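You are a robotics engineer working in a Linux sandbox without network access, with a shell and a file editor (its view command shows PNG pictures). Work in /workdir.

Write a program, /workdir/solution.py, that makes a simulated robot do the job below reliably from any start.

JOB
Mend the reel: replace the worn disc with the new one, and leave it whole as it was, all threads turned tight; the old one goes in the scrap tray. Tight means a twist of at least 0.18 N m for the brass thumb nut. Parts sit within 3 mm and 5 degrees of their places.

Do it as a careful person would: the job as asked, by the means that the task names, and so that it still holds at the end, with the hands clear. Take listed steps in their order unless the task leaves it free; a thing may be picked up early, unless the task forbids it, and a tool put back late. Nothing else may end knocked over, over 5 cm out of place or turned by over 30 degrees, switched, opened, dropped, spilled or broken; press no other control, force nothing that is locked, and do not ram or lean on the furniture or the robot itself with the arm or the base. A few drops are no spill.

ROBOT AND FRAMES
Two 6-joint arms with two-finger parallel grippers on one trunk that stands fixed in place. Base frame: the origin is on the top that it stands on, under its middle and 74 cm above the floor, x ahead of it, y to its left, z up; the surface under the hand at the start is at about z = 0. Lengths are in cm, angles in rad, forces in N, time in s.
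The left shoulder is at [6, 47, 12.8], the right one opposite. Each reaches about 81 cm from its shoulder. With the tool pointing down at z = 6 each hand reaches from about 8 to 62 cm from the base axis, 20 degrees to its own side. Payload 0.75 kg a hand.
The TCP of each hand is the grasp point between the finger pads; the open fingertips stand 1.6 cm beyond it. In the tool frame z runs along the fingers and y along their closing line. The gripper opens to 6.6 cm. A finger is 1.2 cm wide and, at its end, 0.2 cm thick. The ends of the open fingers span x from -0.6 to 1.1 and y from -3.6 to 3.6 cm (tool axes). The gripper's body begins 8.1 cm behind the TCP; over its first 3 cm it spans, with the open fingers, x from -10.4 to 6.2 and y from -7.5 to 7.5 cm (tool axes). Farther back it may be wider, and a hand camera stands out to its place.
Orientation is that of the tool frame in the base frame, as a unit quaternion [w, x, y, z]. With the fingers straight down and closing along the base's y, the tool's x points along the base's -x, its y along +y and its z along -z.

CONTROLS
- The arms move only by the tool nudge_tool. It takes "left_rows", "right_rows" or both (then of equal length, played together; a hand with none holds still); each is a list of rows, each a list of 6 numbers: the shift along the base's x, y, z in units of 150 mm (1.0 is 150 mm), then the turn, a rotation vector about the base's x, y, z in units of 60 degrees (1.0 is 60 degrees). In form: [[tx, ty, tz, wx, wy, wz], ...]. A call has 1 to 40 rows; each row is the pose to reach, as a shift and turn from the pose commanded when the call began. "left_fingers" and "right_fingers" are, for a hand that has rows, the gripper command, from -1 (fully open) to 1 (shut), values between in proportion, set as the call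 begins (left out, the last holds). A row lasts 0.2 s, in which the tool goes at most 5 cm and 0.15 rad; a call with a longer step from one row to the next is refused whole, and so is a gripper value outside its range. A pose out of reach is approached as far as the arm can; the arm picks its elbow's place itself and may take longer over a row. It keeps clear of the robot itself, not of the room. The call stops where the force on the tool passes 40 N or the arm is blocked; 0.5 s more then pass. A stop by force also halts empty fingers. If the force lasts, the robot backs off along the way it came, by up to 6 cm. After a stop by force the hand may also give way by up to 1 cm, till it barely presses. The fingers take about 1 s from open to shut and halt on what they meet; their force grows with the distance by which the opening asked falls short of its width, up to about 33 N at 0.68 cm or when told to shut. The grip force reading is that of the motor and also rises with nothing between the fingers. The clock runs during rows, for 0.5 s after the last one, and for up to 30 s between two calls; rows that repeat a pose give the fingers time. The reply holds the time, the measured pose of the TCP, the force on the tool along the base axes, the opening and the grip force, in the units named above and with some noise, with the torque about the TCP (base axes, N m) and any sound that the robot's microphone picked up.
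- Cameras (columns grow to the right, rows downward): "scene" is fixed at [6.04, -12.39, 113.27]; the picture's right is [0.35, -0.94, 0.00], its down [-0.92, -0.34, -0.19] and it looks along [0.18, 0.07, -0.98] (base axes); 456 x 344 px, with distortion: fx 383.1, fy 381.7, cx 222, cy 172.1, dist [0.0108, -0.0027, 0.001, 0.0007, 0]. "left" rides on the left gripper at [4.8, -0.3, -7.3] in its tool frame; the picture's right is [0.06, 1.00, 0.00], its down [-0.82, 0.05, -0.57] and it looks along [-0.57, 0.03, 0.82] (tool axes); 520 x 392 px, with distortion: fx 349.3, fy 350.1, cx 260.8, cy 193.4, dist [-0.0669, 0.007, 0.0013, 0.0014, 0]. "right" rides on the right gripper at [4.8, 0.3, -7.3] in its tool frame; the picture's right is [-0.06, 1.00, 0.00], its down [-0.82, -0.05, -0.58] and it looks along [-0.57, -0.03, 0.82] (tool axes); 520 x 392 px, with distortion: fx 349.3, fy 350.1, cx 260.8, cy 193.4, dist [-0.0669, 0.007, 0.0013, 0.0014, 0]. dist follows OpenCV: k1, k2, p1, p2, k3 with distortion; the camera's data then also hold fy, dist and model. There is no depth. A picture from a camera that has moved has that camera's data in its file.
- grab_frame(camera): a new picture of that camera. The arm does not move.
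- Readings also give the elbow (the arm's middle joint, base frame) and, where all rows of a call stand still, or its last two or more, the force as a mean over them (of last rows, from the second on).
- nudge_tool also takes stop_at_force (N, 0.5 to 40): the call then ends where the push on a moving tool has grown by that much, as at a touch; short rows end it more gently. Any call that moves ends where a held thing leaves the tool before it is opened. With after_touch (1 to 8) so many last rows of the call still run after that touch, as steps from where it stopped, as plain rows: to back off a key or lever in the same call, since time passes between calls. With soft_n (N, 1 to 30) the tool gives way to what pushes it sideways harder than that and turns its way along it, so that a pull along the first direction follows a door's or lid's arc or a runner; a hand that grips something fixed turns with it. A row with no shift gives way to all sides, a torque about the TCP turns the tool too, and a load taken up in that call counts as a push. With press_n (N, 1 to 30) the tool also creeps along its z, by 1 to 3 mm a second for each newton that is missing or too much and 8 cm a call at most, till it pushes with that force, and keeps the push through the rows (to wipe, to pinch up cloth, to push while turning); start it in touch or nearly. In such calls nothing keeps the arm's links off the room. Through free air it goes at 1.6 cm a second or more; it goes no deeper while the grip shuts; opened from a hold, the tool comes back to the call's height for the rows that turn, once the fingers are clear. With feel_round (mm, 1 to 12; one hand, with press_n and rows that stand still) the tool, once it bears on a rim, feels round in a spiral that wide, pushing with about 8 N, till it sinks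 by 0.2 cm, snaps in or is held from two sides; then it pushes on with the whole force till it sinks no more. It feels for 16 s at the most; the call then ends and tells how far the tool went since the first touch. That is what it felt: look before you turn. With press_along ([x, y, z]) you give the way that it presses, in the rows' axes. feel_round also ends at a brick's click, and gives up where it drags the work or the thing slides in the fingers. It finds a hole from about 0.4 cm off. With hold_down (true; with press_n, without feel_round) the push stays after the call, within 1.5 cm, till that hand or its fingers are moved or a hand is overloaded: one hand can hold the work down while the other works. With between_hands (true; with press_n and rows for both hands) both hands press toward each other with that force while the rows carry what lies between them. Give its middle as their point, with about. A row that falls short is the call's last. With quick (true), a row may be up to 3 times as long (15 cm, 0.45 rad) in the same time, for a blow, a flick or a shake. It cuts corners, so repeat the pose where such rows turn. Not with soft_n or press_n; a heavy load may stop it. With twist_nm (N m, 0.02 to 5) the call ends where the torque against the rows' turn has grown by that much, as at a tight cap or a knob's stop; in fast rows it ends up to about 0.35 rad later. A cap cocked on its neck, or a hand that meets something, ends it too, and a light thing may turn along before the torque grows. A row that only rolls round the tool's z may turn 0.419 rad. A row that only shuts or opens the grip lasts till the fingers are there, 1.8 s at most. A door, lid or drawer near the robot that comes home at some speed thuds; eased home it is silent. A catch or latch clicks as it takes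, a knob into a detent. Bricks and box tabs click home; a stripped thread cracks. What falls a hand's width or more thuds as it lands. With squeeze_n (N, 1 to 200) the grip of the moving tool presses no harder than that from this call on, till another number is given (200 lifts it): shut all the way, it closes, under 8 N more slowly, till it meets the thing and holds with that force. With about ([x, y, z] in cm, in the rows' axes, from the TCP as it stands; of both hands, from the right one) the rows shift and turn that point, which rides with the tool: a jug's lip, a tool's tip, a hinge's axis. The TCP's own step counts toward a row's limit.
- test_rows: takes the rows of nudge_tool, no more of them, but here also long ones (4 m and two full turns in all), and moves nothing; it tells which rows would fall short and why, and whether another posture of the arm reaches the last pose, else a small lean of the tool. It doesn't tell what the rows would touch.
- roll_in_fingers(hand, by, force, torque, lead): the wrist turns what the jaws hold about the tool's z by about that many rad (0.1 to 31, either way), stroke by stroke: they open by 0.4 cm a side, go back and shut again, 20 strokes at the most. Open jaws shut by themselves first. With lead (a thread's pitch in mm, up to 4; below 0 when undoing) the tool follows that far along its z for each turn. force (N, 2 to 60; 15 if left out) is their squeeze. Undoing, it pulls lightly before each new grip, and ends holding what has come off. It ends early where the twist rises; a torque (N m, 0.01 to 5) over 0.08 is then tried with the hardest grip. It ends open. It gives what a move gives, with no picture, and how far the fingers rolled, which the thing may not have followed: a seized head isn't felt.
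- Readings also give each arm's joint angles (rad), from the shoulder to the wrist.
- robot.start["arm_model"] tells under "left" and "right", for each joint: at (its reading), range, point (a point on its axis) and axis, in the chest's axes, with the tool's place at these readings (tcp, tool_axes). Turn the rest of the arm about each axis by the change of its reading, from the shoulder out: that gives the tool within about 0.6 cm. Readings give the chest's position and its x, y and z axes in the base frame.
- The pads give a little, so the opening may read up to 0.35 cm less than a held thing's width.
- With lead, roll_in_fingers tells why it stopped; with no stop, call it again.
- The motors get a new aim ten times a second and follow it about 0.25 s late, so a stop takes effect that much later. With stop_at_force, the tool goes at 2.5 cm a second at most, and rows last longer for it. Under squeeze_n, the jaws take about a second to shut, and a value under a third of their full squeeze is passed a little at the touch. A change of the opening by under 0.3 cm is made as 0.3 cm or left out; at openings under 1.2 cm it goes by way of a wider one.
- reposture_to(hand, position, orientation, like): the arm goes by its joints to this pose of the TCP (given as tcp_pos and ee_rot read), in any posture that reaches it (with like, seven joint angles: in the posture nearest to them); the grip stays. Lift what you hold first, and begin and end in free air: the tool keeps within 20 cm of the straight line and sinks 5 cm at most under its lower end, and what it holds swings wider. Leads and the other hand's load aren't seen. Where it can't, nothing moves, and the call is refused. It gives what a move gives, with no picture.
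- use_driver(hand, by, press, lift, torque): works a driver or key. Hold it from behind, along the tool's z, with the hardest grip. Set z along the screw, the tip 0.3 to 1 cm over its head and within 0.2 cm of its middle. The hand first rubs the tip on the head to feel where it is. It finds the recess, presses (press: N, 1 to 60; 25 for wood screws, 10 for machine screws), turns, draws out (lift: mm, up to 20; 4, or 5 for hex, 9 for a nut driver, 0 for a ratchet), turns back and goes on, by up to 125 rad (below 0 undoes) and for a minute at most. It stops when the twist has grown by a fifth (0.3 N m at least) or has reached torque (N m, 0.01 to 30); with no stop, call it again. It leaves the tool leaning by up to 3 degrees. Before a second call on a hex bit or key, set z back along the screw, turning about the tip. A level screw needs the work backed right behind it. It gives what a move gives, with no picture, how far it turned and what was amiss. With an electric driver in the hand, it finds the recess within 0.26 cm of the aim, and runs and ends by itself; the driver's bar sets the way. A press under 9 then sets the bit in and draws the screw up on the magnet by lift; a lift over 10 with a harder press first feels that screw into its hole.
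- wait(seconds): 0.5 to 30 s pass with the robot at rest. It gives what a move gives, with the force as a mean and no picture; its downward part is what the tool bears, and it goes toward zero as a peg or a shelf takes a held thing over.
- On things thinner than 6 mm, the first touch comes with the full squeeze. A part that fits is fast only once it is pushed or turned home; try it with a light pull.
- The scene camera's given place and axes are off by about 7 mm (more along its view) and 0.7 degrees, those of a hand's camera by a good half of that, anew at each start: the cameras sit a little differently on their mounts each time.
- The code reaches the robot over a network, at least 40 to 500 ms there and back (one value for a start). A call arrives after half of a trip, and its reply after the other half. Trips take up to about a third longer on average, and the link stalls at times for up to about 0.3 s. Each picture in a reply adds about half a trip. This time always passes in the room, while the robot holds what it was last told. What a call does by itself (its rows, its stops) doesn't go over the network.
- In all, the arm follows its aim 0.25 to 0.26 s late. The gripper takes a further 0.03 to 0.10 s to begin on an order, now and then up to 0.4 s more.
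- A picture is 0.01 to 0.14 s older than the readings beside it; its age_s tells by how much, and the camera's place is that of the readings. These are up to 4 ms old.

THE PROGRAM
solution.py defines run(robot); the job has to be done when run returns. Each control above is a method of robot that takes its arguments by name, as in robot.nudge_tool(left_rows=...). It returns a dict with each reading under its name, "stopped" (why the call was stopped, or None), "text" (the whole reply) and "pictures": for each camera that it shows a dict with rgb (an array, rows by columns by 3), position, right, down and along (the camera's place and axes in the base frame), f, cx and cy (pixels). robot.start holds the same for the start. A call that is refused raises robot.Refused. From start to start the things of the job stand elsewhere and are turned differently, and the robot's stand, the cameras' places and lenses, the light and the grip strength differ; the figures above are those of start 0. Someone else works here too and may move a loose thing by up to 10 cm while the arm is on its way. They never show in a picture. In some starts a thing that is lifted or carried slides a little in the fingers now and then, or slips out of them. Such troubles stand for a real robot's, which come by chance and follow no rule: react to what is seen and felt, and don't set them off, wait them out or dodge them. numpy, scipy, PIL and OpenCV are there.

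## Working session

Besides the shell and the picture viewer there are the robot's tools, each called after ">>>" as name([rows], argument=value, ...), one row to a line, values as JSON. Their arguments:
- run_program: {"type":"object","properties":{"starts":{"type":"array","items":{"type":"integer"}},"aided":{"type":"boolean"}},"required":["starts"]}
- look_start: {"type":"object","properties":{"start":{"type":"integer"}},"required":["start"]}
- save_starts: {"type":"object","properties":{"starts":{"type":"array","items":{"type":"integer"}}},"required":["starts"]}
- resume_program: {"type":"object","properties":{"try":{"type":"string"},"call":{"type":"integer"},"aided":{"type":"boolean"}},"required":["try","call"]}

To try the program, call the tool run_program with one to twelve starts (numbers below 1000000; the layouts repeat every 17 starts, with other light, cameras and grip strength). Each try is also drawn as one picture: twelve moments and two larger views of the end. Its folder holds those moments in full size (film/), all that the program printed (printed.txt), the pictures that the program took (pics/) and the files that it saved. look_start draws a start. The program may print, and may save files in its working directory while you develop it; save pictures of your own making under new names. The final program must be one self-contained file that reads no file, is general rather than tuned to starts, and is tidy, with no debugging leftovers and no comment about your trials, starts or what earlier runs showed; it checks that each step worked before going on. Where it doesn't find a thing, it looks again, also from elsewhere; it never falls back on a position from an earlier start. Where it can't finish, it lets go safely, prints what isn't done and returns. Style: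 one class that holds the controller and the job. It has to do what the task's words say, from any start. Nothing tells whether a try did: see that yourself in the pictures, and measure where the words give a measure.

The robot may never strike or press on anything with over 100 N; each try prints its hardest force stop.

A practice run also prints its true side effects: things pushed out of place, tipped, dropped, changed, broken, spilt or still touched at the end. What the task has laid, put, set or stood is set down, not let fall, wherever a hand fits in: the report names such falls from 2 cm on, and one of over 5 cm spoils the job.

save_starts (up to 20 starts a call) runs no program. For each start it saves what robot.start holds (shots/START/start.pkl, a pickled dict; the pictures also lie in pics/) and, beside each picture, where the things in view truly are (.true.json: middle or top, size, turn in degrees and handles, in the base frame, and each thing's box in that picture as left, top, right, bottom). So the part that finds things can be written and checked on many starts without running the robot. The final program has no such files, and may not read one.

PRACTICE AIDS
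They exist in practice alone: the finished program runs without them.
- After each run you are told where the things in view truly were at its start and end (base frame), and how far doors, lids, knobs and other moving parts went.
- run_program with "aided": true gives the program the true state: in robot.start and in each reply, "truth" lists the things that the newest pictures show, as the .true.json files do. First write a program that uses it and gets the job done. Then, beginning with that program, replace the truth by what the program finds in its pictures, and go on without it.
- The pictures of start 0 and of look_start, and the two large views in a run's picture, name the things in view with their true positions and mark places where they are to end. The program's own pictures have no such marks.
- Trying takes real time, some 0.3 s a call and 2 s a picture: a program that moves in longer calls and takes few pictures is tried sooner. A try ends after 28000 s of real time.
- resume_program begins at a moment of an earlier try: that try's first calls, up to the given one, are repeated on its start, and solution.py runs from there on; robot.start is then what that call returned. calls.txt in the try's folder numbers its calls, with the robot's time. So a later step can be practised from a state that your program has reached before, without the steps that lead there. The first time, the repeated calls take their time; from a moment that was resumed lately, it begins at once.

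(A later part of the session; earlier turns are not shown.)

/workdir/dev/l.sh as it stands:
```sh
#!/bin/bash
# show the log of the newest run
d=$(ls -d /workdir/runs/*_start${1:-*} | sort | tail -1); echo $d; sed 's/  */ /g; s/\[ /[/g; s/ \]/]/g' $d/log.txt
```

```bash
cd /workdir && dev/l.sh 0 | cut -c1-200
```

```text
/workdir/runs/012_start0
#1 go l [33.16 11.78 33.] n 1 miss [-0.14 0.22 0.23 0.69 0.46 -0.]
#2 go r [31.35 -16.09 33.] n 1 miss [-0.09 -0.03 0. 0. -0.11 0.12]
#3 go r [17. -30. 32.] n 1 miss [-0.1 0.01 -0.57 -0.55 0.66 0.99]
#9 go l [17. 11. 32.] n 1 miss [0.15 -0.01 0.54 -1.01 -0.43 -0.19]
#15 go l [17. 29. 32.] n 1 miss [-0.3 -0.09 -0.71 0.91 0.05 -0.14]
#17 go r [17. -9. 32.] n 1 miss [-0.12 -0.03 0.65 0.36 -0.06 0.02]
#18 > find reel . t 25.1
#8 fit 8 [27.44 -14.97 0.88] yaw -0.0 z [0.2 -3.6] m 0.89 s 0.48
#8 fit 8 [6. -45.92 -0.18] yaw 0.0 z [0.4 0.5] m 0.56 s 1.00
#8 fit 8 [27.51 -19.32 0.07] yaw -0.0 z [0.3 -1.7] m 0.40 s 0.90
#8 fit 8 [6.23 -45.7 0.87] yaw 0.0 z [-0.4 -0.3] m 0.53 s 1.00
#8 fit 8 [10.41 -39.83 -0.47] yaw -0.0 z [-0.2 0.1] m 0.43 s 0.94
#8 fit 8 [30.09 -17.86 -0.28] yaw -0.0 z [-0.3 0.6] m 0.49 s 0.88
#14 fit 8 [4.31 -0.1 -0.4] yaw -0.0 z [-1.4 1.1] m 0.56 s 0.90
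#14 fit 8 [19.74 5.36 -0.24] yaw -0.0 z [-0.9 0.7] m 0.42 s 0.97
#14 fit 8 [19.7 6.33 -0.8] yaw 0.0 z [-0. -1.6] m 0.45 s 1.00
#14 fit 8 [8.28 39.4 0.8] yaw -0.0 z [-0.7 1.3] m 0.61 s 0.35
#14 fit 8 [20.97 21.3 -0.45] yaw 0.0 z [0. 0.4] m 0.37 s 0.90
#14 fit 8 [17.63 3.26 -0.43] yaw -0.0 z [-0.8 0.3] m 0.41 s 0.87
#16 fit 8 [21.63 28.19 -1.02] yaw -0.0 z [-0.7 0.2] m 0.35 s 1.00
#16 fit 8 [7.41 47.67 -0.71] yaw 0.0 z [-0.4 -0.3] m 0.63 s 0.96
#16 fit 8 [20.73 30.04 0.38] yaw 0.0 z [-1.1 -0.] m 0.42 s 1.00
#16 fit 8 [4.89 4.48 -0.81] yaw 0.0 z [-0.7 -0.5] m 0.52 s 0.65
#16 fit 8 [6.16 46.38 0.53] yaw 0.0 z [-0.1 -2.] m 0.63 s 1.00
#16 fit 8 [10.85 40.76 -0.15] yaw -0.0 z [0.1 0.4] m 0.54 s 0.91
#18 fit 8 [26.82 -15.48 -0.16] yaw -0.0 z [1.2 -2.4] m 0.90 s 1.00
#18 > find new disc . t 25.1
#8 fit 2 [29.29 -17.63 2.65] yaw 0.0 z [0. -0.1] m 0.36 s 1.00
#8 fit 2 [30.64 -16.27 -0.21] yaw -0.0 z [0.2 -0.3] m 0.50 s 1.00
#8 fit 2 [30.03 -16.63 0.26] yaw 0.0 z [-0.1 -0.1] m 0.33 s 1.00
#8 fit 2 [0.93 -46.69 -0.57] yaw 0.0 z [-0.5 -0.6] m 0.54 s 1.00
#8 fit 2 [1.89 -45.86 1.96] yaw 0.0 z [-0.4 -0.] m 0.61 s 1.00
#8 fit 2 [23.07 -19.58 -1.11] yaw 0.0 z [0.1 0.3] m 0.50 s 1.00
#14 fit 2 [20.9 4.09 1.05] yaw -0.0 z [-0.8 1.1] m 1.00 s 1.00
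#16 fit 2 [-1.78 43.05 -0.44] yaw 0.0 z [0.3 0.1] m 0.52 s 0.89
#16 fit 2 [-1.01 44.9 1.4] yaw -0.0 z [-0.2 0.1] m 0.68 s 0.89
#16 fit 2 [18.26 29.83 1.9] yaw -0.0 z [-0. 0.] m 0.43 s 1.00
#16 fit 2 [18.28 29.59 0.25] yaw 0.0 z [-0. -0.] m 0.37 s 1.00
#16 fit 2 [3.12 5.25 2.33] yaw -0.0 z [0.1 -0.4] m 0.44 s 1.00
#16 fit 2 [2.25 4.06 0.27] yaw -0.0 z [0.1 -0.2] m 0.47 s 1.00
#18 fit 2 [30. -17.86 0.22] yaw -0.0 z [0.1 -0.1] m 0.51 s 1.00
#18 fit 2 [30.49 -17.78 -1.17] yaw -0.0 z [0.1 -0.7] m 0.62 s 1.00
#18 fit 2 [30.49 -17.78 -1.17] yaw -0.0 z [0.1 -0.7] m 0.62 s 1.00
#18 fit 2 [30. -17.86 0.22] yaw -0.0 z [0.1 -0.1] m 0.51 s 1.00
#18 fit 2 [29.17 -17.91 0.87] yaw 0.0 z [0.2 0.3] m 0.41 s 1.00
#18 fit 2 [29.71 -18.26 2.75] yaw -0.0 z [-0.2 0.3] m 0.47 s 1.00
#18 > find scrap tray . t 25.1
#18 > sight right reel t 25.1
#20 go r [22.32 -15.48 19.64] n 1 miss [0.3 0.39 -0.05 0.34 -0.46 -0.69]
#21 go r [22.32 -15.48 19.64] n 1 miss [0.11 0.13 0.07 0.23 -0.11 0.11]
#22 fit 19 [27.04 -15.89 -0.07] yaw -0.8 z [1.1 -2.4] m 0.89 s 0.98
#24 go r [25.92 -16.72 13.86] n 2 miss [-0.12 0.08 0.27 -0.08 -0.12 -0.23]
#25 fit 19 [27.6 -16.58 0.17] yaw -1.2 z [0. -0.1] m 0.87 s 0.75
#25 fit 8 [27.6 -16.62 3.76] yaw -1.3 z [0.2 0.1] m 0.82 s 0.86
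#25 > unscrew t 45.6
#25 > sight right reel t 45.6
#28 go r [23.11 -16.62 19.97] n 2 miss [-0.06 -0.04 -0.2 -0.23 0.12 0.11]
#29 fit 19 [27.47 -16.65 0.14] yaw -0.8 z [0. -0.] m 0.93 s 0.82
#30 go r [25.97 -16.66 13.94] n 1 miss [-0.08 -0.2 -0.19 -0.14 -0.07 0.]
#31 fit 19 [27.6 -16.62 0.21] yaw -1.2 z [0. 0.] m 0.86 s 0.76
#35 go r [27.61 -16.61 10.21] n 2 miss [-0.02 -0.01 -0.03 -0.21 0.21 -0.25]
#41 go r [27.61 -16.61 10.31] n 2 miss [-0.02 -0.05 -0.02 0.16 -0.15 0.25]
#48 go r [27.61 -16.61 10.41] n 3 miss [-0.01 0.1 0.06 0.24 -0.07 0.01]
#53 go r [27.61 -16.61 10.52] n 1 miss [-0.02 0.07 0.06 0. 0.03 0.25]
#69 go r [27.61 -16.61 10.83] n 2 miss [0.09 -0. -0.01 0.07 -0.22 0.17]
#76 go r [27.61 -16.61 10.93] n 1 miss [-0.07 -0.08 -0.03 -0.07 0.11 0.32]
#81 go r [27.5 -16.85 13.54] n 1 miss [-0.08 -0.14 -0.35 -0.27 0.19 -0.01]
#82 > park right t 181.9
#86 ! SETBACK in park the right hand did not get to [10. -21. 13.]
```

```bash
cd /workdir && ls . dev runs && wc -l dev/*.py && cat dev/core.py
```

```text
.:
dev
pics
runs
shots
solution.py
start0
viz

dev:
base.py
core.py
core_old.py
e1.py
e2.py
e3.py
e4.py
e5.py
e6.py
e7.py
err.py
err2.py
fingfit.py
geo.py
hooks.py
l.sh
mont.py
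off.py
reelfit.py
sysid.py
t.py
vis.py

runs:
002_start0
003_start0
003_start1
003_start2
003_start9
004_start0
005_start0
006_start0
007_start0
008_start0
009_start0
010_start0
010_start104
011_start0
011_start1
011_start10
011_start11
011_start12
011_start13
011_start16
011_start3
011_start4
011_start6
011_start7
011_start9
012_start0
012_start7
   48 dev/base.py
  761 dev/core.py
  357 dev/core_old.py
   21 dev/e1.py
   20 dev/e2.py
   21 dev/e3.py
   42 dev/e4.py
   28 dev/e5.py
   20 dev/e6.py
   16 dev/e7.py
    8 dev/err.py
   31 dev/err2.py
   38 dev/fingfit.py
   19 dev/geo.py
   78 dev/hooks.py
   20 dev/mont.py
   48 dev/off.py
   40 dev/reelfit.py
   39 dev/sysid.py
   20 dev/t.py
  146 dev/vis.py
 1821 total
"""Mends the reel: nut off, spool off, worn disc to the scrap tray, new disc on, spool on, nut tight.

Lengths are in cm. The arms' readings are some millimetres and degrees off, so every part is measured
with the hand camera, by fitting its outline to the picture's edges, just before it is touched.
"""
from types import SimpleNamespace as Data

import cv2
import numpy as np
from numpy.linalg import inv, norm
from scipy.optimize import least_squares
from scipy.spatial.transform import Rotation

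UP = np.array([0., 0., 1.])
DOWN = np.diag([-1., 1., -1.])
OTHER = {'left': 'right', 'right': 'left'}
JOINTS = [0, 1, 3, 4, 5, 6]
PLAY = np.array([.003, .005, .004, .001, .001, .003])    # how far friction lets each joint trail, rad
TIP = 1.6           # the fingertips beyond the TCP
STUD = 8.85         # the spindle's top
CRUISE = 11.        # the height at which things pass over the reel
PITCH = .125        # of the nut's thread
STROKE = 5.2        # how far the wrist turns the nut in one grip, rad
SURVEY = [('right', -30), ('left', 11), ('left', 29), ('right', -9)]
TABLE = np.stack(np.meshgrid(np.arange(-10., 56), np.arange(-55., 56), 0., indexing='ij'), -1)[:, :, 0]

# Shapes are lists of ('round', x, y, radius, z0, z1, edges) and ('box', x0, x1, y0, y1, z0, z1, edges).
# The edges that show well: t far top, n near top, b near bottom, s sides; h marks a hole, which hides nothing.
PLATE = [('round', 0, 0, 5.6, 2.51, 3.27, 'tb')]
BASE = PLATE + [('box', -6.72, 8.26, -7.01, 7.01, 0, 2.29, 'tnbs'), ('box', 5.2, 7.3, -3.7, 3.7, 2.2, 4, ''),
                ('box', -1.2, 1.2, 7, 9.25, 0, .2, 'tb'), ('box', -1.2, 1.2, -9.25, -7, 0, .2, 'tb'),
                ('round', 0, 8.29, .39, .2, .68, 'tb'), ('round', 0, -8.29, .39, .2, .68, 'tb'),
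                ('round', 0, 0, .4, 3.8, STUD, 's')]
SPOOL = [('round', 0, 0, 5.2, 0, .5, ''), ('round', 0, 0, 4.8, .5, 2.5, ''), ('round', 0, 0, 5.2, 2.55, 2.78, 'tb'),
         ('round', 0, 0, 1.36, 3, 4.3, 'bs')]
KNOBS = [('round', 0, y, r, z0, z1, edges) for y in (-3.89, 3.89)
         for r, z0, z1, edges in ((.77, 4.2, 4.75, 'ts'), (.8, 3, 4.2, ''))]
BORE = [('round', 0, 0, 1.36, 4.3, 4.4, 'tnh'), ('round', 0, 0, .5, 4.3, 4.4, 'tnh')]
NUT = [('round', 0, 0, 1.5, .8, 1.8, 'tnbs'), ('round', 0, 0, .42, 1, 1.8, 'tnh'), ('round', 0, 0, .85, 0, .8, '')]
DISC = [('round', 0, 0, 2.4, 0, .9, 'tnbs'), ('round', 0, 0, .5, 0, .9, 'tnh')]
TRAY = [('box', -4.5, 4.5, -5.5, 5.5, 0, 2.8, 'tnb')]


def frame(rotation=None, position=(0, 0, 0)):
    pose = np.eye(4)
    pose[:3, 3] = position
    if rotation is not None:
        pose[:3, :3] = rotation
    return pose


def turn(vector):
    return Rotation.from_rotvec(vector).as_matrix()


def twist(x):
    return frame(turn(x[3:]), x[:3])


def gap(goal, pose):
    """The shift and the turn that lead from pose to goal."""
    return np.r_[goal[:3, 3] - pose[:3, 3], Rotation.from_matrix(goal[:3, :3] @ pose[:3, :3].T).as_rotvec()]


def apply(pose, points):
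    return np.asarray(points) @ pose[:3, :3].T + pose[:3, 3]


def upright(position, yaw=0.):
    return frame(turn(UP * yaw), position)


def shifted(pose, shift):
    return frame(None, shift) @ pose


def yaw_of(pose):
    return np.arctan2(-pose[0, 1], pose[1, 1])


def righting(axis):
    """The smallest turn that sets axis upright."""
    normal = np.cross(axis, UP)
    return turn(normal * np.arctan2(norm(normal), axis[2]) / max(norm(normal), 1e-12))


def raised(shape, height):
    return [solid[:-3] + (solid[-3] + height, solid[-2] + height, solid[-1]) for solid in shape]


def ring(radius, z):
    angles = np.arange(24) * np.pi / 12
    return np.c_[radius * np.cos(angles), radius * np.sin(angles), z + 0 * angles]


def half_turn(angle):
    """The smallest angle that differs from the given one by half turns."""
    return (angle + np.pi / 2) % np.pi - np.pi / 2


class ReelMender:
    def __init__(self, robot):
        self.robot = robot
        self.now = dict(robot.start)
        self.arms = {hand: Data(model=robot.start['arm_model'][hand], lean=np.eye(3), doubt=.06, mount=None,
                                part=None, held=None, parked=False) for hand in OTHER}
        for hand, arm in self.arms.items():
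            arm.aim = turn(UP * yaw_of(self.pose(hand))) @ DOWN
            arm.shoulder = np.add(self.now['chest position'], arm.model['point'][1])

        # core: the round solids, which look alike at any turn; rests: the heights at which it may be found;
        # grip: the TCP from its foot; seat: its foot on the reel; mouth: where its hole begins.
        def thing(name, shape, core, radius, top, rests, turns=0, **more):
            return Data(name=name, shape=shape, core=core, radius=radius, top=top, rests=rests, pose=None,
                        turns=np.radians(np.arange(0, turns + 1, 5)), **more)
        disc = dict(width=4.8, gape=6.6, squeeze=20, grip=(.3, 0, 1.8), seat=3.8, mouth=0)
        self.worn = thing('worn disc', DISC, DISC, 2.4, .9, (0, 3), **disc)
        self.new = thing('new disc', DISC, DISC, 2.4, .9, (0, 2.2), **disc)
        self.spool = thing('spool', SPOOL + KNOBS + BORE, SPOOL + BORE, 5.2, 5, (0, 3.6), 175,
                           width=2.75, gape=3.7, squeeze=200, grip=(.3, 0, 4.9), seat=3.6, mouth=1.1)
        self.nut = thing('nut', NUT, NUT, 1.5, 1.8, (0, 3, 7),
                         width=3, gape=4.2, squeeze=25, grip=(.1, 0, 2), seat=8, mouth=0)
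        self.tray = thing('scrap tray', TRAY, None, 7, 2.8, (0,), 175)
        self.reel = thing('reel', BASE, PLATE + raised(SPOOL, 3.6) + raised(NUT, 8), 10.5, 9.8, (0,), 355)
        self.stack = [self.worn, self.spool, self.nut]
        self.taken = []
        self.free = self.spool_yaw = self.block = None

    # ---- moving ----

    def call(self, control, **arguments):
        reply = getattr(self.robot, control)(**arguments)
        self.now.update(reply)
        return reply

    def lean(self, hand):
        """The turn from the read pose to the true one; it goes round with the first joint."""
        heading = turn(UP * self.now[hand + '_joint angles'][0])
        return heading @ self.arms[hand].lean @ heading.T

    def pose(self, hand):
        w, x, y, z = self.now[hand + '_ee_rot']
        return frame(self.lean(hand) @ Rotation.from_quat([x, y, z, w]).as_matrix(), self.now[hand + '_tcp_pos'])

    def lead(self, hand, move):
        """The way that a command has to go beyond move, as friction makes each turning joint trail."""
        model, chain, columns = self.arms[hand].model, frame(None, self.now['chest position']), []
        for j in JOINTS:
            axis, point = np.array(model['axis'][j]), np.array(model['point'][j])
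            way = chain[:3, :3] @ axis
            columns.append(np.r_[np.cross(way, self.now[hand + '_tcp_pos'] - apply(chain, point)), way])
            rotation = turn(axis * (self.now[hand + '_joint angles'][j] - model['at'][j]))
            chain = chain @ frame(rotation, point - rotation @ point)
        jacobian = np.array(columns).T
        return jacobian @ (PLAY * np.clip(np.linalg.lstsq(jacobian, move, rcond=1e-3)[0] / .002, -1, 1))

    def nudge(self, hand, move, lead=None, stride=3., swing=.13, rest=0, **options):
        """Shifts and turns the commanded pose by move; it goes further by lead first and takes that back."""
        count = int(max(1, np.ceil(norm(move[:3]) / stride), np.ceil(norm(move[3:]) / swing)))
        path = [move * k / count for k in range(1, count + 1)]
        if lead is not None:
            path = [row + lead for row in path + [move] * 3] + [move]
        rows = np.array(path + [move] * rest) / np.repeat([15, np.radians(60)], 3)
        reply = self.call('nudge_tool', **{hand + '_rows': rows.tolist()}, **options)
        arm = self.arms[hand]
        arm.aim = self.lean(hand).T @ self.pose(hand)[:3, :3] if reply['stopped'] else turn(move[3:]) @ arm.aim
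        part = arm.part
        if part and ('left the tool' in (reply['stopped'] or '') or self.now[hand + '_width'] < part.width - 1):
            part.pose, arm.part = self.pose(hand) @ arm.held, None
            raise RuntimeError(f'the {part.name} slipped out of the fingers')
        return reply

    def miss(self, hand, goal):
        move = gap(goal, self.pose(hand))
        return np.r_[move[:3], self.lean(hand).T @ move[3:]]

    def go(self, hand, goal, within=.4, tries=4):
        """A straight move that is corrected until the readings agree with goal."""
        for _ in range(tries):
            move = self.miss(hand, goal)
            if max(norm(move[:3]), norm(move[3:]) * 6) < within:
                return
            stopped = self.nudge(hand, move, self.lead(hand, move), 2 if self.arms[hand].part else 3)['stopped']
            if stopped:
                raise RuntimeError(f'the {hand} hand was stopped: {stopped}')
        if norm(self.miss(hand, goal)[:3]) > within + 1.5:
            raise RuntimeError(f'the {hand} hand did not get to {goal[:3, 3].round()}')

    def reaches(self, hand, position, spare=0.):
        return norm(position + 20 * UP - self.arms[hand].shoulder, axis=-1) < 60 - spare

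    def rise(self, hand, height):
        """Goes straight up, and toward the shoulder as far as the reach asks for it."""
        goal = self.pose(hand)
        if goal[2, 3] < height - .5:
            goal[2, 3] = height
            while not self.reaches(hand, goal[:3, 3]):
                goal[:2, 3] += (self.arms[hand].shoulder - goal[:3, 3])[:2] * .01
            self.go(hand, goal, 1)

    def travel(self, hand, goal, within=.4):
        """Takes the tool to goal over all that stands on the table and round the mast."""
        arm = self.arms[hand]
        if not self.arms[OTHER[hand]].parked and (hand == 'left' or goal[1, 3] > -20):
            self.stand_by(OTHER[hand])
        arm.parked = False
        here, there = self.pose(hand)[:3, 3], goal[:3, 3]
        way = (there - here)[:2]
        if norm(way) > 7:
            height = CRUISE + (arm.part.grip[2] if arm.part else TIP)
            self.rise(hand, height)
            over = shifted(goal, UP * max(0, height - there[2]))
            share = -here[:2] @ way / (way @ way)
            nearest = here[:2] + share * way
            if .1 < share < .9 and norm(nearest) < 14:
                self.go(hand, frame(goal[:3, :3], [*nearest * 16 / norm(nearest), max(over[2, 3], here[2])]), 2)
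            self.go(hand, over, 1)
        self.go(hand, goal, within)

    def stand_by(self, hand):
        self.rise(hand, 15)
        self.go(hand, self.tool_at([20, np.sign(self.arms[hand].shoulder[1]) * 33, 32]), 2)
        self.arms[hand].parked = True

    def slide(self, hand, goal, pace=.25, slack=0.):
        """Goes straight up or down to goal in short steps; returns the way that is left if it is held up."""
        sense, left = np.sign(self.miss(hand, goal)[2]), []
        while True:
            move = self.miss(hand, goal)
            left.append(move[2] * sense)
            if left[-1] < .1:
                return 0.
            if len(left) > 4 and left[-4] - left[-1] < .8 * pace:
                self.nudge(hand, np.r_[0, 0, -2.5 * pace * sense, 0, 0, 0])
                return left[-1]
            move[:2] *= .7 * max(0, 1 - slack / (norm(move[:2]) + 1e-9))
            move[2], move[3:] = sense * pace, .4 * move[3:]
            if len(left) == 1:
                move = move + 1.5 * self.lead(hand, np.r_[0, 0, sense, 0, 0, 0])
            if self.nudge(hand, move)['stopped']:
                return left[-1]

    def roll(self, hand, angle, swing=.3, **options):
        """Turns the last joint alone; a positive angle is clockwise from above."""
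        return self.nudge(hand, np.r_[0, 0, 0, self.arms[hand].aim[:, 2] * angle], swing=swing, **options)

    def fingers(self, hand, width, **options):
        self.nudge(hand, np.zeros(6), rest=4, **{hand + '_fingers': float(np.clip(1 - width / 3.3, -1, 1))}, **options)
        return self.now[hand + '_width']

    @staticmethod
    def tool_at(position, yaw=0.):
        return frame(turn(UP * yaw) @ DOWN, position)

    # ---- seeing ----

    def look(self, hand):
        return self.view_of(self.call('grab_frame', camera=hand)['pictures'][hand], hand)

    def view_of(self, picture, hand):
        rgb = np.asarray(picture['rgb'], np.float32)
        view = Data(lens=picture, rgb=rgb, tone=cv2.GaussianBlur(np.log(rgb + 25), (0, 0), .8), hand=hand,
                    tool=self.pose(hand), width=self.now[hand + '_width'])
        mount = self.arms[hand].mount
        if mount is None:
            axes = Rotation.from_matrix(np.array([picture[k] for k in ('right', 'down', 'along')]).T).as_matrix()
            mount = inv(view.tool) @ frame(axes, picture['position'])
        view.mount, view.camera = mount, view.tool @ mount
        view.covered = self.finger_mask(view)
        smooth = cv2.GaussianBlur(view.tone, (0, 0), 1.2)
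        dx, dy = (cv2.Sobel(smooth, cv2.CV_32F, *order) / 4 for order in ((1, 0), (0, 1)))
        xx, xy, yy = (3 * (a * b).sum(-1) - 8 * a.mean(-1) * b.mean(-1) for a, b in ((dx, dx), (dx, dy), (dy, dy)))
        view.grain = np.float32(np.dstack([xx - yy, 2 * xy]) * (~view.covered / (xx + yy + .03 ** 2))[..., None])
        return view

    @staticmethod
    def project(view, points):
        """Pixels of points that are given in the camera's axes."""
        lens, depth = view.lens, np.maximum(points[..., 2], .1)
        x, y = np.clip(points[..., 0] / depth, -1.5, 1.5), np.clip(points[..., 1] / depth, -1.5, 1.5)
        k1, k2, p1, p2, k3 = lens['dist']
        r2 = x * x + y * y
        radial = 1 + r2 * (k1 + r2 * (k2 + r2 * k3))
        return np.stack([lens['f'] * (x * radial + 2 * p1 * x * y + p2 * (r2 + 2 * x * x)) + lens['cx'],
                         lens['fy'] * (y * radial + p1 * (r2 + 2 * y * y) + 2 * p2 * x * y) + lens['cy']], -1)

    @staticmethod
    def finger_corners(width, side):
        y = width / 2
        return np.array([(1.39, y + 1.51, -1.4), (.8, y + .16, TIP), (.8, y, TIP), (-.2, y, TIP),
< truncated lines 375-549 >
...array(pixels, ndmin=3), None, cv2.INTER_LINEAR)
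        return tones.reshape(points.shape), self.in_sight(view, pixels)

    @staticmethod
    def is_red(tones):
        return tones @ [1, -2, 1] > .25

    # ---- finding ----

    def survey(self, hand, y, x=17):
        """A picture from high above, looking straight down."""
        self.travel(hand, frame(turn([0, .55, 0]) @ DOWN, [x, y, 32]), 1)
        self.arms[hand].parked = abs(y) > 25
        if self.arms[hand].mount is None:
            self.calibrate(hand)
        return self.look(hand)

    def map_table(self, views):
        """Marks the places that show bare table in every picture."""
        seen, other = np.zeros((2,) + TABLE.shape[:2], bool)
        for view in views:
            tones, shown = self.tones(view, TABLE, 3)
            tint = tones - np.median(tones[shown], 0)
            seen |= shown
            other |= shown & ((abs(tint @ [1, 0, -1]) > .2) | (abs(tint @ [1, -2, 1]) > .14) | (abs(tint.mean(-1) + .1) > .6))
        self.free = seen & ~other

    def spot(self, view, thing):
        """Searches a whole picture for a thing; returns how well it matches, and its pose."""
        if thing is self.tray:
            tones, shown = self.tones(view, TABLE + 1.5 * UP)
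            count, labels, stats, _ = cv2.connectedComponentsWithStats(np.uint8(shown & self.is_red(tones)))
            blobs = [(stats[k, 4] / 100, upright(TABLE[labels == k].mean(0))) for k in range(1, count) if 25 < stats[k, 4] < 150]
            return max(blobs, key=lambda blob: blob[0], default=(0, None))
        tiles = [upright((x, y, z)) for x in range(0, 60, 12) for y in range(-60, 61, 12) for z in thing.rests]
        hits = [self.search(view, thing.core, tile, 6, .25) for tile in tiles
                if (abs(self.project(view, (inv(view.camera) @ tile)[:3, 3]) - [260, 196]) < [330, 270]).all()]
        for hit in sorted(hits, key=lambda hit: -hit.score)[:6]:
            found = self.fit(view, thing.core, hit.pose, [1, 1, 1, .03, .03, .01])
            if found.match > .72 and found.seen > .6 and self.looks_like(view, thing, found.pose):
                return hit.score, upright(found.pose[:3, 3])
        return 0, None

    def looks_like(self, view, thing, pose):
        """Tells the dark disc from the pale one."""
        if thing.shape is not DISC:
            return True
        face, shown = self.tones(view, apply(pose, ring(1.5, .9)))
        dark = np.median(face[shown, 0]) < np.median(view.tone[~view.covered, 0]) - .2
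        return dark == (thing is self.worn)

    def find(self, thing, views=()):
        """Finds a thing in the given pictures, else in new ones from more and more places."""
        score, pose = max((self.spot(view, thing) for view in views), key=lambda hit: hit[0], default=(0, None))
        last = 0 if thing.pose is None else thing.pose[1, 3]
        places = sorted(SURVEY, key=lambda place: abs(place[1] - last))
        for hand, y, x in [(hand, y + shift, x) for shift, x in ((0, 17), (-6, 24), (5, 12)) for hand, y in places]:
            if score:
                break
            score, pose = self.spot(self.survey(hand, y, x), thing)
        if not score:
            raise LookupError(f'the {thing.name} is nowhere to be seen')
        thing.pose = pose

    def measure(self, view, thing, span):
        """Corrects a thing's pose, and the hand's lean, by a close picture; tells whether the thing was there."""
        shape = thing.shape
        if thing is self.reel:
            shape = shape + [solid for part in self.stack for solid in raised(part.core, part.seat)]
        pose = self.search(view, shape, thing.pose, span, .2, thing.turns if span > 2 else (0,)).pose
        doubt = self.arms[view.hand].doubt * (2 if thing is self.reel else .3 if thing is self.tray else 1)
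        found = self.fit(view, shape, pose, [1, 1, 1, doubt, doubt, .05 if len(thing.turns) > 1 else .001])
        if found.match < .55 or found.seen < .3:
            return False
        pose = found.pose if thing is self.tray else self.level(view, found.pose)
        thing.pose = upright(pose[:3, 3], yaw_of(pose))
        return True

    def sight(self, hand, thing):
        """Measures a thing from two heights."""
        self.fingers(hand, 6.6)
        back = np.clip(thing.radius - 3.5, 0, 1.5)
        for offset, span in (((-3 - back, 0, 10), 4.4), ((-back, 0, 6 if thing is self.tray else 4), 1.4)):
            self.travel(hand, self.tool_at(thing.pose[:3, 3] + offset + thing.top * UP))
            view = self.look(hand)
            if not self.measure(view, thing, span):
                self.find(thing, [view])
                raise RuntimeError(f'the {thing.name} was not where it had been')
        return view

    def in_hand(self, hand):
        """Measures how the held part sits in the fingers; returns the picture with that part covered."""
        arm, view = self.arms[hand], self.look(hand)
        part = arm.part
        guesses = [view.tool @ shifted(arm.held, UP * slid) @ twist([0, 0, 0, 0, 0, 0]) for slid in (0, .4, .8)]
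        hit = max((self.search(view, part.shape, guess, .8, .1, (-.2, -.1, 0, .1, .2) if part is self.spool else (0,))
                   for guess in guesses), key=lambda hit: hit.score)
        found = self.fit(view, part.shape, hit.pose, [.5, .5, .5, .1, .1, .1 if part is self.spool else .001])
        if found.match < .5:
            raise RuntimeError(f'the {part.name} does not sit well in the fingers')
        arm.held = inv(view.tool) @ found.pose
        rims = np.vstack([ring(part.radius + .15, z) for z in (0, min(part.top, 3))])
        hull = cv2.convexHull(self.project(view, apply(inv(view.mount) @ arm.held, rims)).astype(np.int32))
        view.covered = cv2.fillConvexPoly(np.uint8(view.covered), hull, 1) > 0
        view.grain[view.covered] = 0
        return view

    def free_place(self, part, hands):
        """A place on the bare table, within reach of the hands and near the reel, with room for part and fingers."""
        room = cv2.distanceTransform(np.uint8(self.free), cv2.DIST_L2, 5) - 1.5
        things = [(thing.pose[:3, 3], thing.radius) for thing in (self.reel, self.tray, self.spool, self.nut, self.worn, self.new)
                  if thing is not part and thing.pose is not None]
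        for position, radius in things + [(self.block, 6), (np.zeros(3), 9)] + self.taken:
            room = np.minimum(room, norm((TABLE - position)[..., :2], axis=-1) - radius)
        score = np.minimum(room - max(part.radius, 3.5), 4) - .06 * norm(TABLE - self.reel.pose[:3, 3], axis=-1)
        for hand in hands:
            score[~self.reaches(hand, TABLE + 15 * UP, 1) | (norm(TABLE - self.arms[hand].shoulder, axis=-1) < 25)] = -np.inf
        best = np.unravel_index(score.argmax(), score.shape)
        if not room[best] > part.radius:
            raise LookupError(f'there is no room to put the {part.name} down')
        return TABLE[best]

    # ---- handling ----

    def grip(self, hand, part, squeeze=None):
        if abs(self.fingers(hand, 0, squeeze_n=squeeze or part.squeeze) - part.width + .1) > .4:
            raise RuntimeError(f'the fingers missed the {part.name}')
        self.arms[hand].part, self.arms[hand].held = part, inv(self.pose(hand)) @ part.pose

    def release(self, hand, width=None):
        arm = self.arms[hand]
        part, arm.part = arm.part, None
        pose = self.pose(hand) @ arm.held
        part.pose = upright(pose[:3, 3], yaw_of(pose))
        self.fingers(hand, width or part.width + 1)

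    def holding_at(self, hand, position, yaw=None):
        """The tool's pose that holds its part upright at position, and turned by yaw or half a turn more."""
        held = self.arms[hand].held
        tool = self.tool_at((0, 0, 0))
        if yaw is not None:
            tool = self.tool_at((0, 0, 0), half_turn(yaw - yaw_of(tool @ held)))
        if self.arms[hand].part is not self.nut:
            tool = frame(righting((tool @ held)[:3, 2])) @ tool
        return shifted(tool, position - (tool @ held)[:3, 3])

    def pick(self, hand, part):
        """Takes a part from where it lies and lifts it clear."""
        self.sight(hand, part)
        if part is self.new and part.pose[2, 3] > 1.5:
            self.block = part.pose[:3, 3]
        yaw = half_turn(yaw_of(part.pose)) if part is self.spool else 0.
        goal = self.tool_at(part.pose[:3, 3] + turn(UP * yaw) @ part.grip, yaw)
        self.fingers(hand, part.gape)
        self.go(hand, shifted(goal, 2 * UP), .15)
        self.go(hand, goal, .12)
        self.grip(hand, part)
        lift = STUD + .7 - part.seat if part in self.stack else 2.
        if self.slide(hand, shifted(self.pose(hand), lift * UP), .5, .1) > .3:
            raise RuntimeError(f'the {part.name} does not come up')
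        if part in self.stack:
            self.stack.remove(part)

    def set_down(self, hand, position):
        """Lowers the held part until something bears it; tells whether that is at about the height of position."""
        self.go(hand, self.holding_at(hand, position + 1.8 * UP))
        return .1 < self.slide(hand, self.holding_at(hand, position - 1.3 * UP), slack=.2) < 2.4

    def park(self, hand, hands=None):
        """Puts the held part on the table where the hands can get it."""
        part = self.arms[hand].part
        for _ in range(3):
            place = self.free_place(part, hands or [hand])
            self.travel(hand, self.holding_at(hand, place + 6 * UP))
            self.in_hand(hand)
            if self.set_down(hand, place):
                self.release(hand)
                return self.rise(hand, self.pose(hand)[2, 3] + 4)
            self.taken.append((place, 8))
        raise RuntimeError(f'the {part.name} found no rest on the table')

    def fetch(self, hand, part):
        """Gets a part into the hand; the other hand passes it over the table where this one cannot reach it."""
        if not self.reaches(hand, part.pose[:3, 3] * [1, 1, 0] + 12 * UP):
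            self.pick(OTHER[hand], part)
            self.park(OTHER[hand], OTHER)
        self.pick(hand, part)

    # ---- the nut ----

    def wind(self, angle):
        """Turns the right wrist to that reading."""
        self.roll('right', angle - self.now['right_joint angles'][6])

    def take_hold(self, height, squeeze=None):
        """Grips the nut on its stud, where its foot is at that height."""
        self.nut.pose = shifted(self.reel.pose, height * UP)
        self.go('right', self.tool_at(self.nut.pose[:3, 3] + UP * self.nut.grip[2], yaw_of(self.pose('right'))), .14)
        self.grip('right', self.nut, squeeze)

    def comes_off(self):
        """Pulls lightly at the held nut, and lets it back if the thread holds it."""
        start, force = self.pose('right')[2, 3], self.now['right_wrist_force'][2]
        for pulled in (1, 2):
            self.nudge('right', np.r_[UP, 0, 0, 0], rest=2)
            if self.pose('right')[2, 3] > start + .8:
                return True
            if self.now['right_wrist_force'][2] < force - 10:
                break
        self.nudge('right', np.r_[-pulled * UP, 0, 0, 0])
        return False

    def unscrew(self):
        self.sight('right', self.reel)
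        self.fingers('right', self.nut.gape)
        height = self.nut.seat
        for _ in range(14):
            self.wind(STROKE / 2)
            self.take_hold(height)
            self.roll('right', -STROKE)
            height = min(STUD, height + PITCH * STROKE / 2 / np.pi)
            if height > STUD - .25 and self.comes_off():
                self.stack.remove(self.nut)
                self.rise('right', self.pose('right')[2, 3] + 1.5)
                self.roll('right', yaw_of(self.pose('right')))
                self.arms['right'].held = inv(self.tool_at(self.nut.grip))
                return
            self.release('right')
        raise RuntimeError('the nut does not come off')

    def screw(self):
        pass

    # ---- the job ----

    def thread(self, part):
        """Leads the held part's hole onto the spindle and down it."""
        def at(height):
            yaw = yaw_of(self.reel.pose) + self.spool_yaw if part is self.spool else None
            return self.holding_at('right', self.reel.pose[:3, 3] + height * UP, yaw)
        rim = STUD - part.mouth
        self.travel('right', at(STUD + 1.6))
        view = self.in_hand('right')
        if part is not self.spool and not self.measure(view, self.reel, 1):
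            raise RuntimeError('the spindle is not to be seen')
        self.go('right', at(rim + 1.6), .08, 6)
        if part is self.nut:
            return self.slide('right', at(rim - 1))
        if self.slide('right', at(rim - .8)):
            self.nudge('right', np.zeros(6), rest=2, press_n=5, feel_round=4)
        aside = self.miss('right', at(0))[:3] * [-1, -1, 0]
        self.slide('right', shifted(at(part.seat + .8), aside), .4, .1)
        if not .6 < self.slide('right', shifted(at(part.seat - 1), aside), slack=.15) < 1.4:
            raise RuntimeError(f'the {part.name} does not go down the spindle')

    def put_on(self, part):
        self.fetch('right', part)
        self.thread(part)
        self.release('right')
        self.stack.append(part)
        self.rise('right', 13)
        self.fingers('right', 6.6)
        self.go('right', self.tool_at(self.reel.pose[:3, 3] + [0, 0, 13.5]))
        view = self.look('right')
        self.measure(view, self.reel, 1)
        self.measure(view, part, 1)

    def scrap(self):
        hand = 'right' if self.reaches('right', self.tray.pose[:3, 3] * [1, 1, 0] + 13 * UP) else 'left'
        self.sight(hand, self.tray)
        self.fetch(hand, self.worn)
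        place = apply(self.tray.pose, (0, 0, .4))
        self.travel(hand, self.holding_at(hand, place + 4.5 * UP))
        view = self.in_hand(hand)
        tones, shown = self.tones(view, apply(self.tray.pose, np.vstack([ring(3.6, .4), ring(2.8, .4)])))
        if self.is_red(tones[shown]).mean() < .8 or not self.set_down(hand, place):
            raise RuntimeError('the scrap tray is not under the hand')
        self.release(hand)
        self.rise(hand, 8)
        self.fingers(hand, 6.6)
        self.measure(self.look(hand), self.worn, 1.4)

    def look_round(self):
        for hand in OTHER:
            self.rise(hand, 33)
        views = [self.survey(hand, y) for hand, y in SURVEY]
        self.map_table(views)
        for thing in (self.reel, self.new, self.tray):
            self.find(thing, views)
        self.block = self.new.pose[:3, 3]
        view = self.sight('right', self.reel)
        self.reel.turns = (0, 0)
        for part in self.stack:
            part.pose = shifted(self.reel.pose, part.seat * UP)
        pose = self.search(view, SPOOL + KNOBS, self.spool.pose, 0, turns=self.spool.turns).pose
        self.spool_yaw = yaw_of(self.fit(view, SPOOL + KNOBS, pose, [.1, .1, .1, .01, .01, .1]).pose) - yaw_of(self.reel.pose)
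```

```bash
cd /workdir && cat dev/hooks.py dev/e7.py dev/l.sh dev/off.py
```

```text
# ======== development only ========
import pickle, traceback, time, functools
np.set_printoptions(precision=2, suppress=True, linewidth=200)
def deg(x): return np.r_[x[:3], np.degrees(x[3:])]
class Recorder:
    def __init__(s, robot):
        s.r = robot; s.start = robot.start; s.Refused = robot.Refused; s.calls = []
    def __getattr__(s, name):
        def f(**kw):
            try: rep = getattr(s.r, name)(**kw)
            except s.r.Refused as e:
                s.calls.append((name, kw, 'REFUSED ' + str(e))); raise
            s.calls.append((name, kw, rep)); return rep
        return f
LOG = open('log.txt', 'w')
def log(*a):
    print(*a, file=LOG); LOG.flush()
def short(a): return a.name if hasattr(a, 'name') else str(a) if isinstance(a, (str, float, int)) else '.'
class DevMender(ReelMender):
    shots = 0; states = {}
    def n(s): return len(s.robot.calls)
    def state(s, tag, h='right'):
        l = s.now
        log('#%d' % s.n(), tag, '| t', l['t'], 'p', l[h + '_tcp_pos'], 'yaw %.1f' % np.degrees(yaw_of(s.pose(h))), 'F', l[h + '_wrist_force'], 'T', l[h + '_wrist_torque'], 'q6', l[h + '_joint angles'][6], 'w', l[h + '_width'], 'gf', l[h + '_gripper_force'], s.tr(s.arms[h].part))
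    def call(s, control, **kw):
        rep = super().call(control, **kw)
        keys = ('t:', 'left', 'right', 'chest', 'taken', 'truth')
        extra = [l for l in rep['text'].split('\n') if not l.startswith(keys)]
        if extra: log('#%d' % s.n(), '!', control, extra)
        if control == 'grab_frame': s.states[s.n()] = {h: (a.lean, a.mount) for h, a in s.arms.items()}
        return rep
    def go(s, hand, goal, *a, **kw):
        n = s.n(); super().go(hand, goal, *a, **kw)
        if s.n() > n: log('#%d' % s.n(), '  go', hand[0], goal[:3, 3], 'n', s.n() - n, 'miss', deg(gap(goal, s.pose(hand))))
    def slide(s, hand, goal, *a, **kw):
        n = s.n(); r = super().slide(hand, goal, *a, **kw)
        P = [c[2] for c in s.robot.calls[n:]]
        log('#%d' % s.n(), '  slide', hand[0], goal[:3, 3], 'left %.2f' % r, 'F', s.now[hand + '_wrist_force'], s.tr(s.arms[hand].part))
        log('      ~', ' '.join('%d,%d,%d/%.0f' % (*np.round((p[hand + '_tcp_pos'] - goal[:3, 3]) * 100), p[hand + '_wrist_force'][2]) for p in P))
        return r
    def look(s, hand):
        v = super().look(hand); v.n = s.n(); return v
    def fit(s, view, shape, pose, doubt):
        r = super().fit(view, shape, pose, doubt)
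        log('#%d' % view.n, '  fit', len(shape), r.pose[:3, 3], 'yaw %.1f' % np.degrees(yaw_of(r.pose)), 'z', np.degrees(r.pose[:2, 2]).round(1), 'm %.2f s %.2f' % (r.match, r.seen))
        im = view.rgb[:, :, ::-1].astype(np.uint8).copy(); T = inv(view.camera) @ r.pose
        uv = s.project(view, apply(T, s.outline(shape, inv(T)[:3, 3])[0]))
        for (u, v), ok in zip(uv, s.in_sight(view, uv)):
            if ok: im[int(round(v)), int(round(u))] = (0, 255, 0); im[int(round(v)), int(round(u)) + 1] = (0, 255, 0)
        s.shots += 1; cv2.imwrite('fit_%03d_%03d.jpg' % (view.n, s.shots), im, [cv2.IMWRITE_JPEG_QUALITY, 93])
        return r
    def truth(s, name):
        for t in s.now.get('truth', []):
            if t['name'] == name or t['name'].endswith(' ' + name): return t
    def tr(s, part):
        t = part and s.truth(part.name)
        return 'TRUE %s yaw %s tilt %s' % (t['centre'], t['yaw'], t['tilt']) if t else ''
    def in_hand(s, hand):
        v = super().in_hand(hand); H = s.arms[hand].held
        log('#%d' % s.n(), '  held', H[:3, 3], 'tilt', np.degrees(H[:2, 2]).round(1), s.tr(s.arms[hand].part)); return v
def traced(name):
    def f(s, *a, **kw):
        log('#%d' % s.n(), '>', name, *map(short, a), 't', s.now['t'])
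        try: return getattr(ReelMender, name)(s, *a, **kw)
        except (RuntimeError, LookupError) as e:
            if not getattr(e, 'told', 0): log('#%d' % s.n(), '! SETBACK in', name, e); e.told = 1
            raise
    setattr(DevMender, name, f)
for name in 'find sight pick park fetch unscrew screw thread put_on scrap recover tighten'.split():
    if hasattr(ReelMender, name): traced(name)
def run(robot):
    rec = Recorder(robot); m = DevMender(rec)
    try: script(m)
    except Exception: log(traceback.format_exc()); raise
    finally:
        pickle.dump((rec.start, rec.calls, m.arms, m.states), open('rec.pkl', 'wb'))
def script(m):
    h='right'
    try:
        m.look_round(); m.unscrew(); m.park(h); m.pick(h,m.spool); m.park(h); m.scrap(); m.put_on(m.new); m.put_on(m.spool)
        m.fetch(h,m.nut); m.thread(m.nut); m.state('on stud')
    except (RuntimeError,LookupError) as e: print(e); m.look(h); return
    m.release(h); height=STUD-.1
    for k in range(11):
        m.wind(-2.6); m.take_hold(height,10); m.state('hold'); r=m.roll(h,5.2,swing=.2,twist_nm=.1); m.state('turned'); height-=.1
        if r['stopped']: break
        m.release(h)
    m.release(h); m.wind(-1); m.take_hold(8,200); m.state('firm')
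    for k in range(30):
        m.roll(h,.015,rest=5); m.state('twist')
        if abs(m.now['right_wrist_torque'][2])>.75: break
    m.release(h); m.rise(h,16); m.look(h)
#!/bin/bash
# show the log of the newest run
d=$(ls -d /workdir/runs/*_start${1:-*} | sort | tail -1); echo $d; sed 's/  */ /g; s/\[ /[/g; s/ \]/]/g' $d/log.txt
import pickle,sys,numpy as np,cv2
sys.path.insert(0,'/workdir/dev')
from core import *
from mont import mont
np.set_printoptions(precision=2,suppress=True,linewidth=200)
class Off(ReelMender):
    def __init__(s,run):
        s.st,s.calls,arms,*rest=pickle.load(open(run+"/rec.pkl","rb")); s.states=rest[0] if rest else {}
        super().__init__(Data(start=s.st,Refused=Exception))
        for h in arms: s.arms[h].mount=arms[h].mount; s.arms[h].lean=arms[h].lean
    def at(s,n):
        for c in s.calls[:n]:
            if not isinstance(c[2],str): s.now.update(c[2])
        for h,(l,mo) in s.states.get(n,{}).items(): s.arms[h].lean=l
        h=s.calls[n-1][1]["camera"]; v=s.view_of(s.calls[n-1][2]['pictures'][h],h); v.n=n; return v
    def truth(s,name):
        for t in s.now.get('truth', []):
            if t['name'] == name: return t
    def draw(s,v,shape,pose,scale=1,gain=1.3,box=None):
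        im=cv2.resize(np.clip(v.rgb[:,:,::-1]*gain,0,255).astype(np.uint8),None,fx=scale,fy=scale,interpolation=cv2.INTER_CUBIC)
        T=inv(v.camera)@pose; uv=s.project(v,apply(T,s.outline(shape,inv(T)[:3,3],.2)[0]))
        for p in uv[s.in_sight(v,uv)]: cv2.circle(im,tuple(((p+.5)*scale-.5).round().astype(int)),1,(0,255,0),-1)
        if box:
            c=((s.project(v,apply(T,[box[:3]]))[0]+.5)*scale).astype(int); r=box[3]
            im=cv2.copyMakeBorder(im,r,r,r,r,0)[c[1]:c[1]+2*r,c[0]:c[0]+2*r]
        return im[::-1,::-1].copy()
def refine(data,model,G,keys,rounds=5,doubt=(1,1,1,.05,.05,.05)):
    """data: list of Data(m,v,pose)"""
    for outer in range(rounds):
        A=np.diag(np.full(len(keys),1/.2**2)); b=np.zeros(len(keys)); S=model(Data(**G)); M=[]
        for d in data:
            m,v=d.m,d.v; r=m.fit(v,S,d.pose,doubt); d.pose=r.pose; M.append(r.match); T=inv(v.camera)@r.pose; eye=inv(T)[:3,3]
            def allpts(S):
                pc=[(p,t,np.full(len(p),k)) for k,s in enumerate(S) for p,t in m.solid_edges(s,eye,.3)]
                return list(map(np.concatenate,zip(*pc)))
            P,D,I=allpts(S); ok=np.ones(len(P),bool)
            for k,s in enumerate(S):
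                if 'h' not in s[-1]: ok&=(I==k)|~m.hides(s,eye,P)
            uv,n=m.normals(v,T,P,D); ok&=m.in_sight(v,uv); uv,n=uv[ok],n[ok]; L=5 if outer<2 else 3
            of,st=m.edges(v,uv,n,L); c=(np.minimum(st,.15)**.7*np.exp(-1.4*(of/L)**2)).argmax(1)[:,None]
            o=np.take_along_axis(of,c,1)[:,0]; w=np.minimum(np.take_along_axis(st,c,1)[:,0]/.05,1)/(1+(o/(L/3))**2)
            Jp=np.stack([((m.project(v,apply(T@twist(e),P[ok]))-uv)*n).sum(1)/1e-4 for e in np.eye(6)*1e-4],1)
            try: Jg=np.stack([((m.project(v,apply(T,allpts(model(Data(**{**G,k:G[k]+1e-5})))[0][ok]))-uv)*n).sum(1)/1e-5 for k in keys],1)
            except IndexError: continue
            Hpp=Jp.T@(Jp*w[:,None])+np.diag(1/np.square(doubt)); Hpg=Jp.T@(Jg*w[:,None]); K=np.linalg.solve(Hpp,Hpg)
            A+=Jg.T@(Jg*w[:,None])-Hpg.T@K; b+=Jg.T@(w*o)-K.T@(Jp.T@(w*o))
        for k,x in zip(keys,np.linalg.solve(A,b)): G[k]=round(float(G[k]+x),3)
    print(G,'match %.2f'%np.mean(M)); return model(Data(**G))
```

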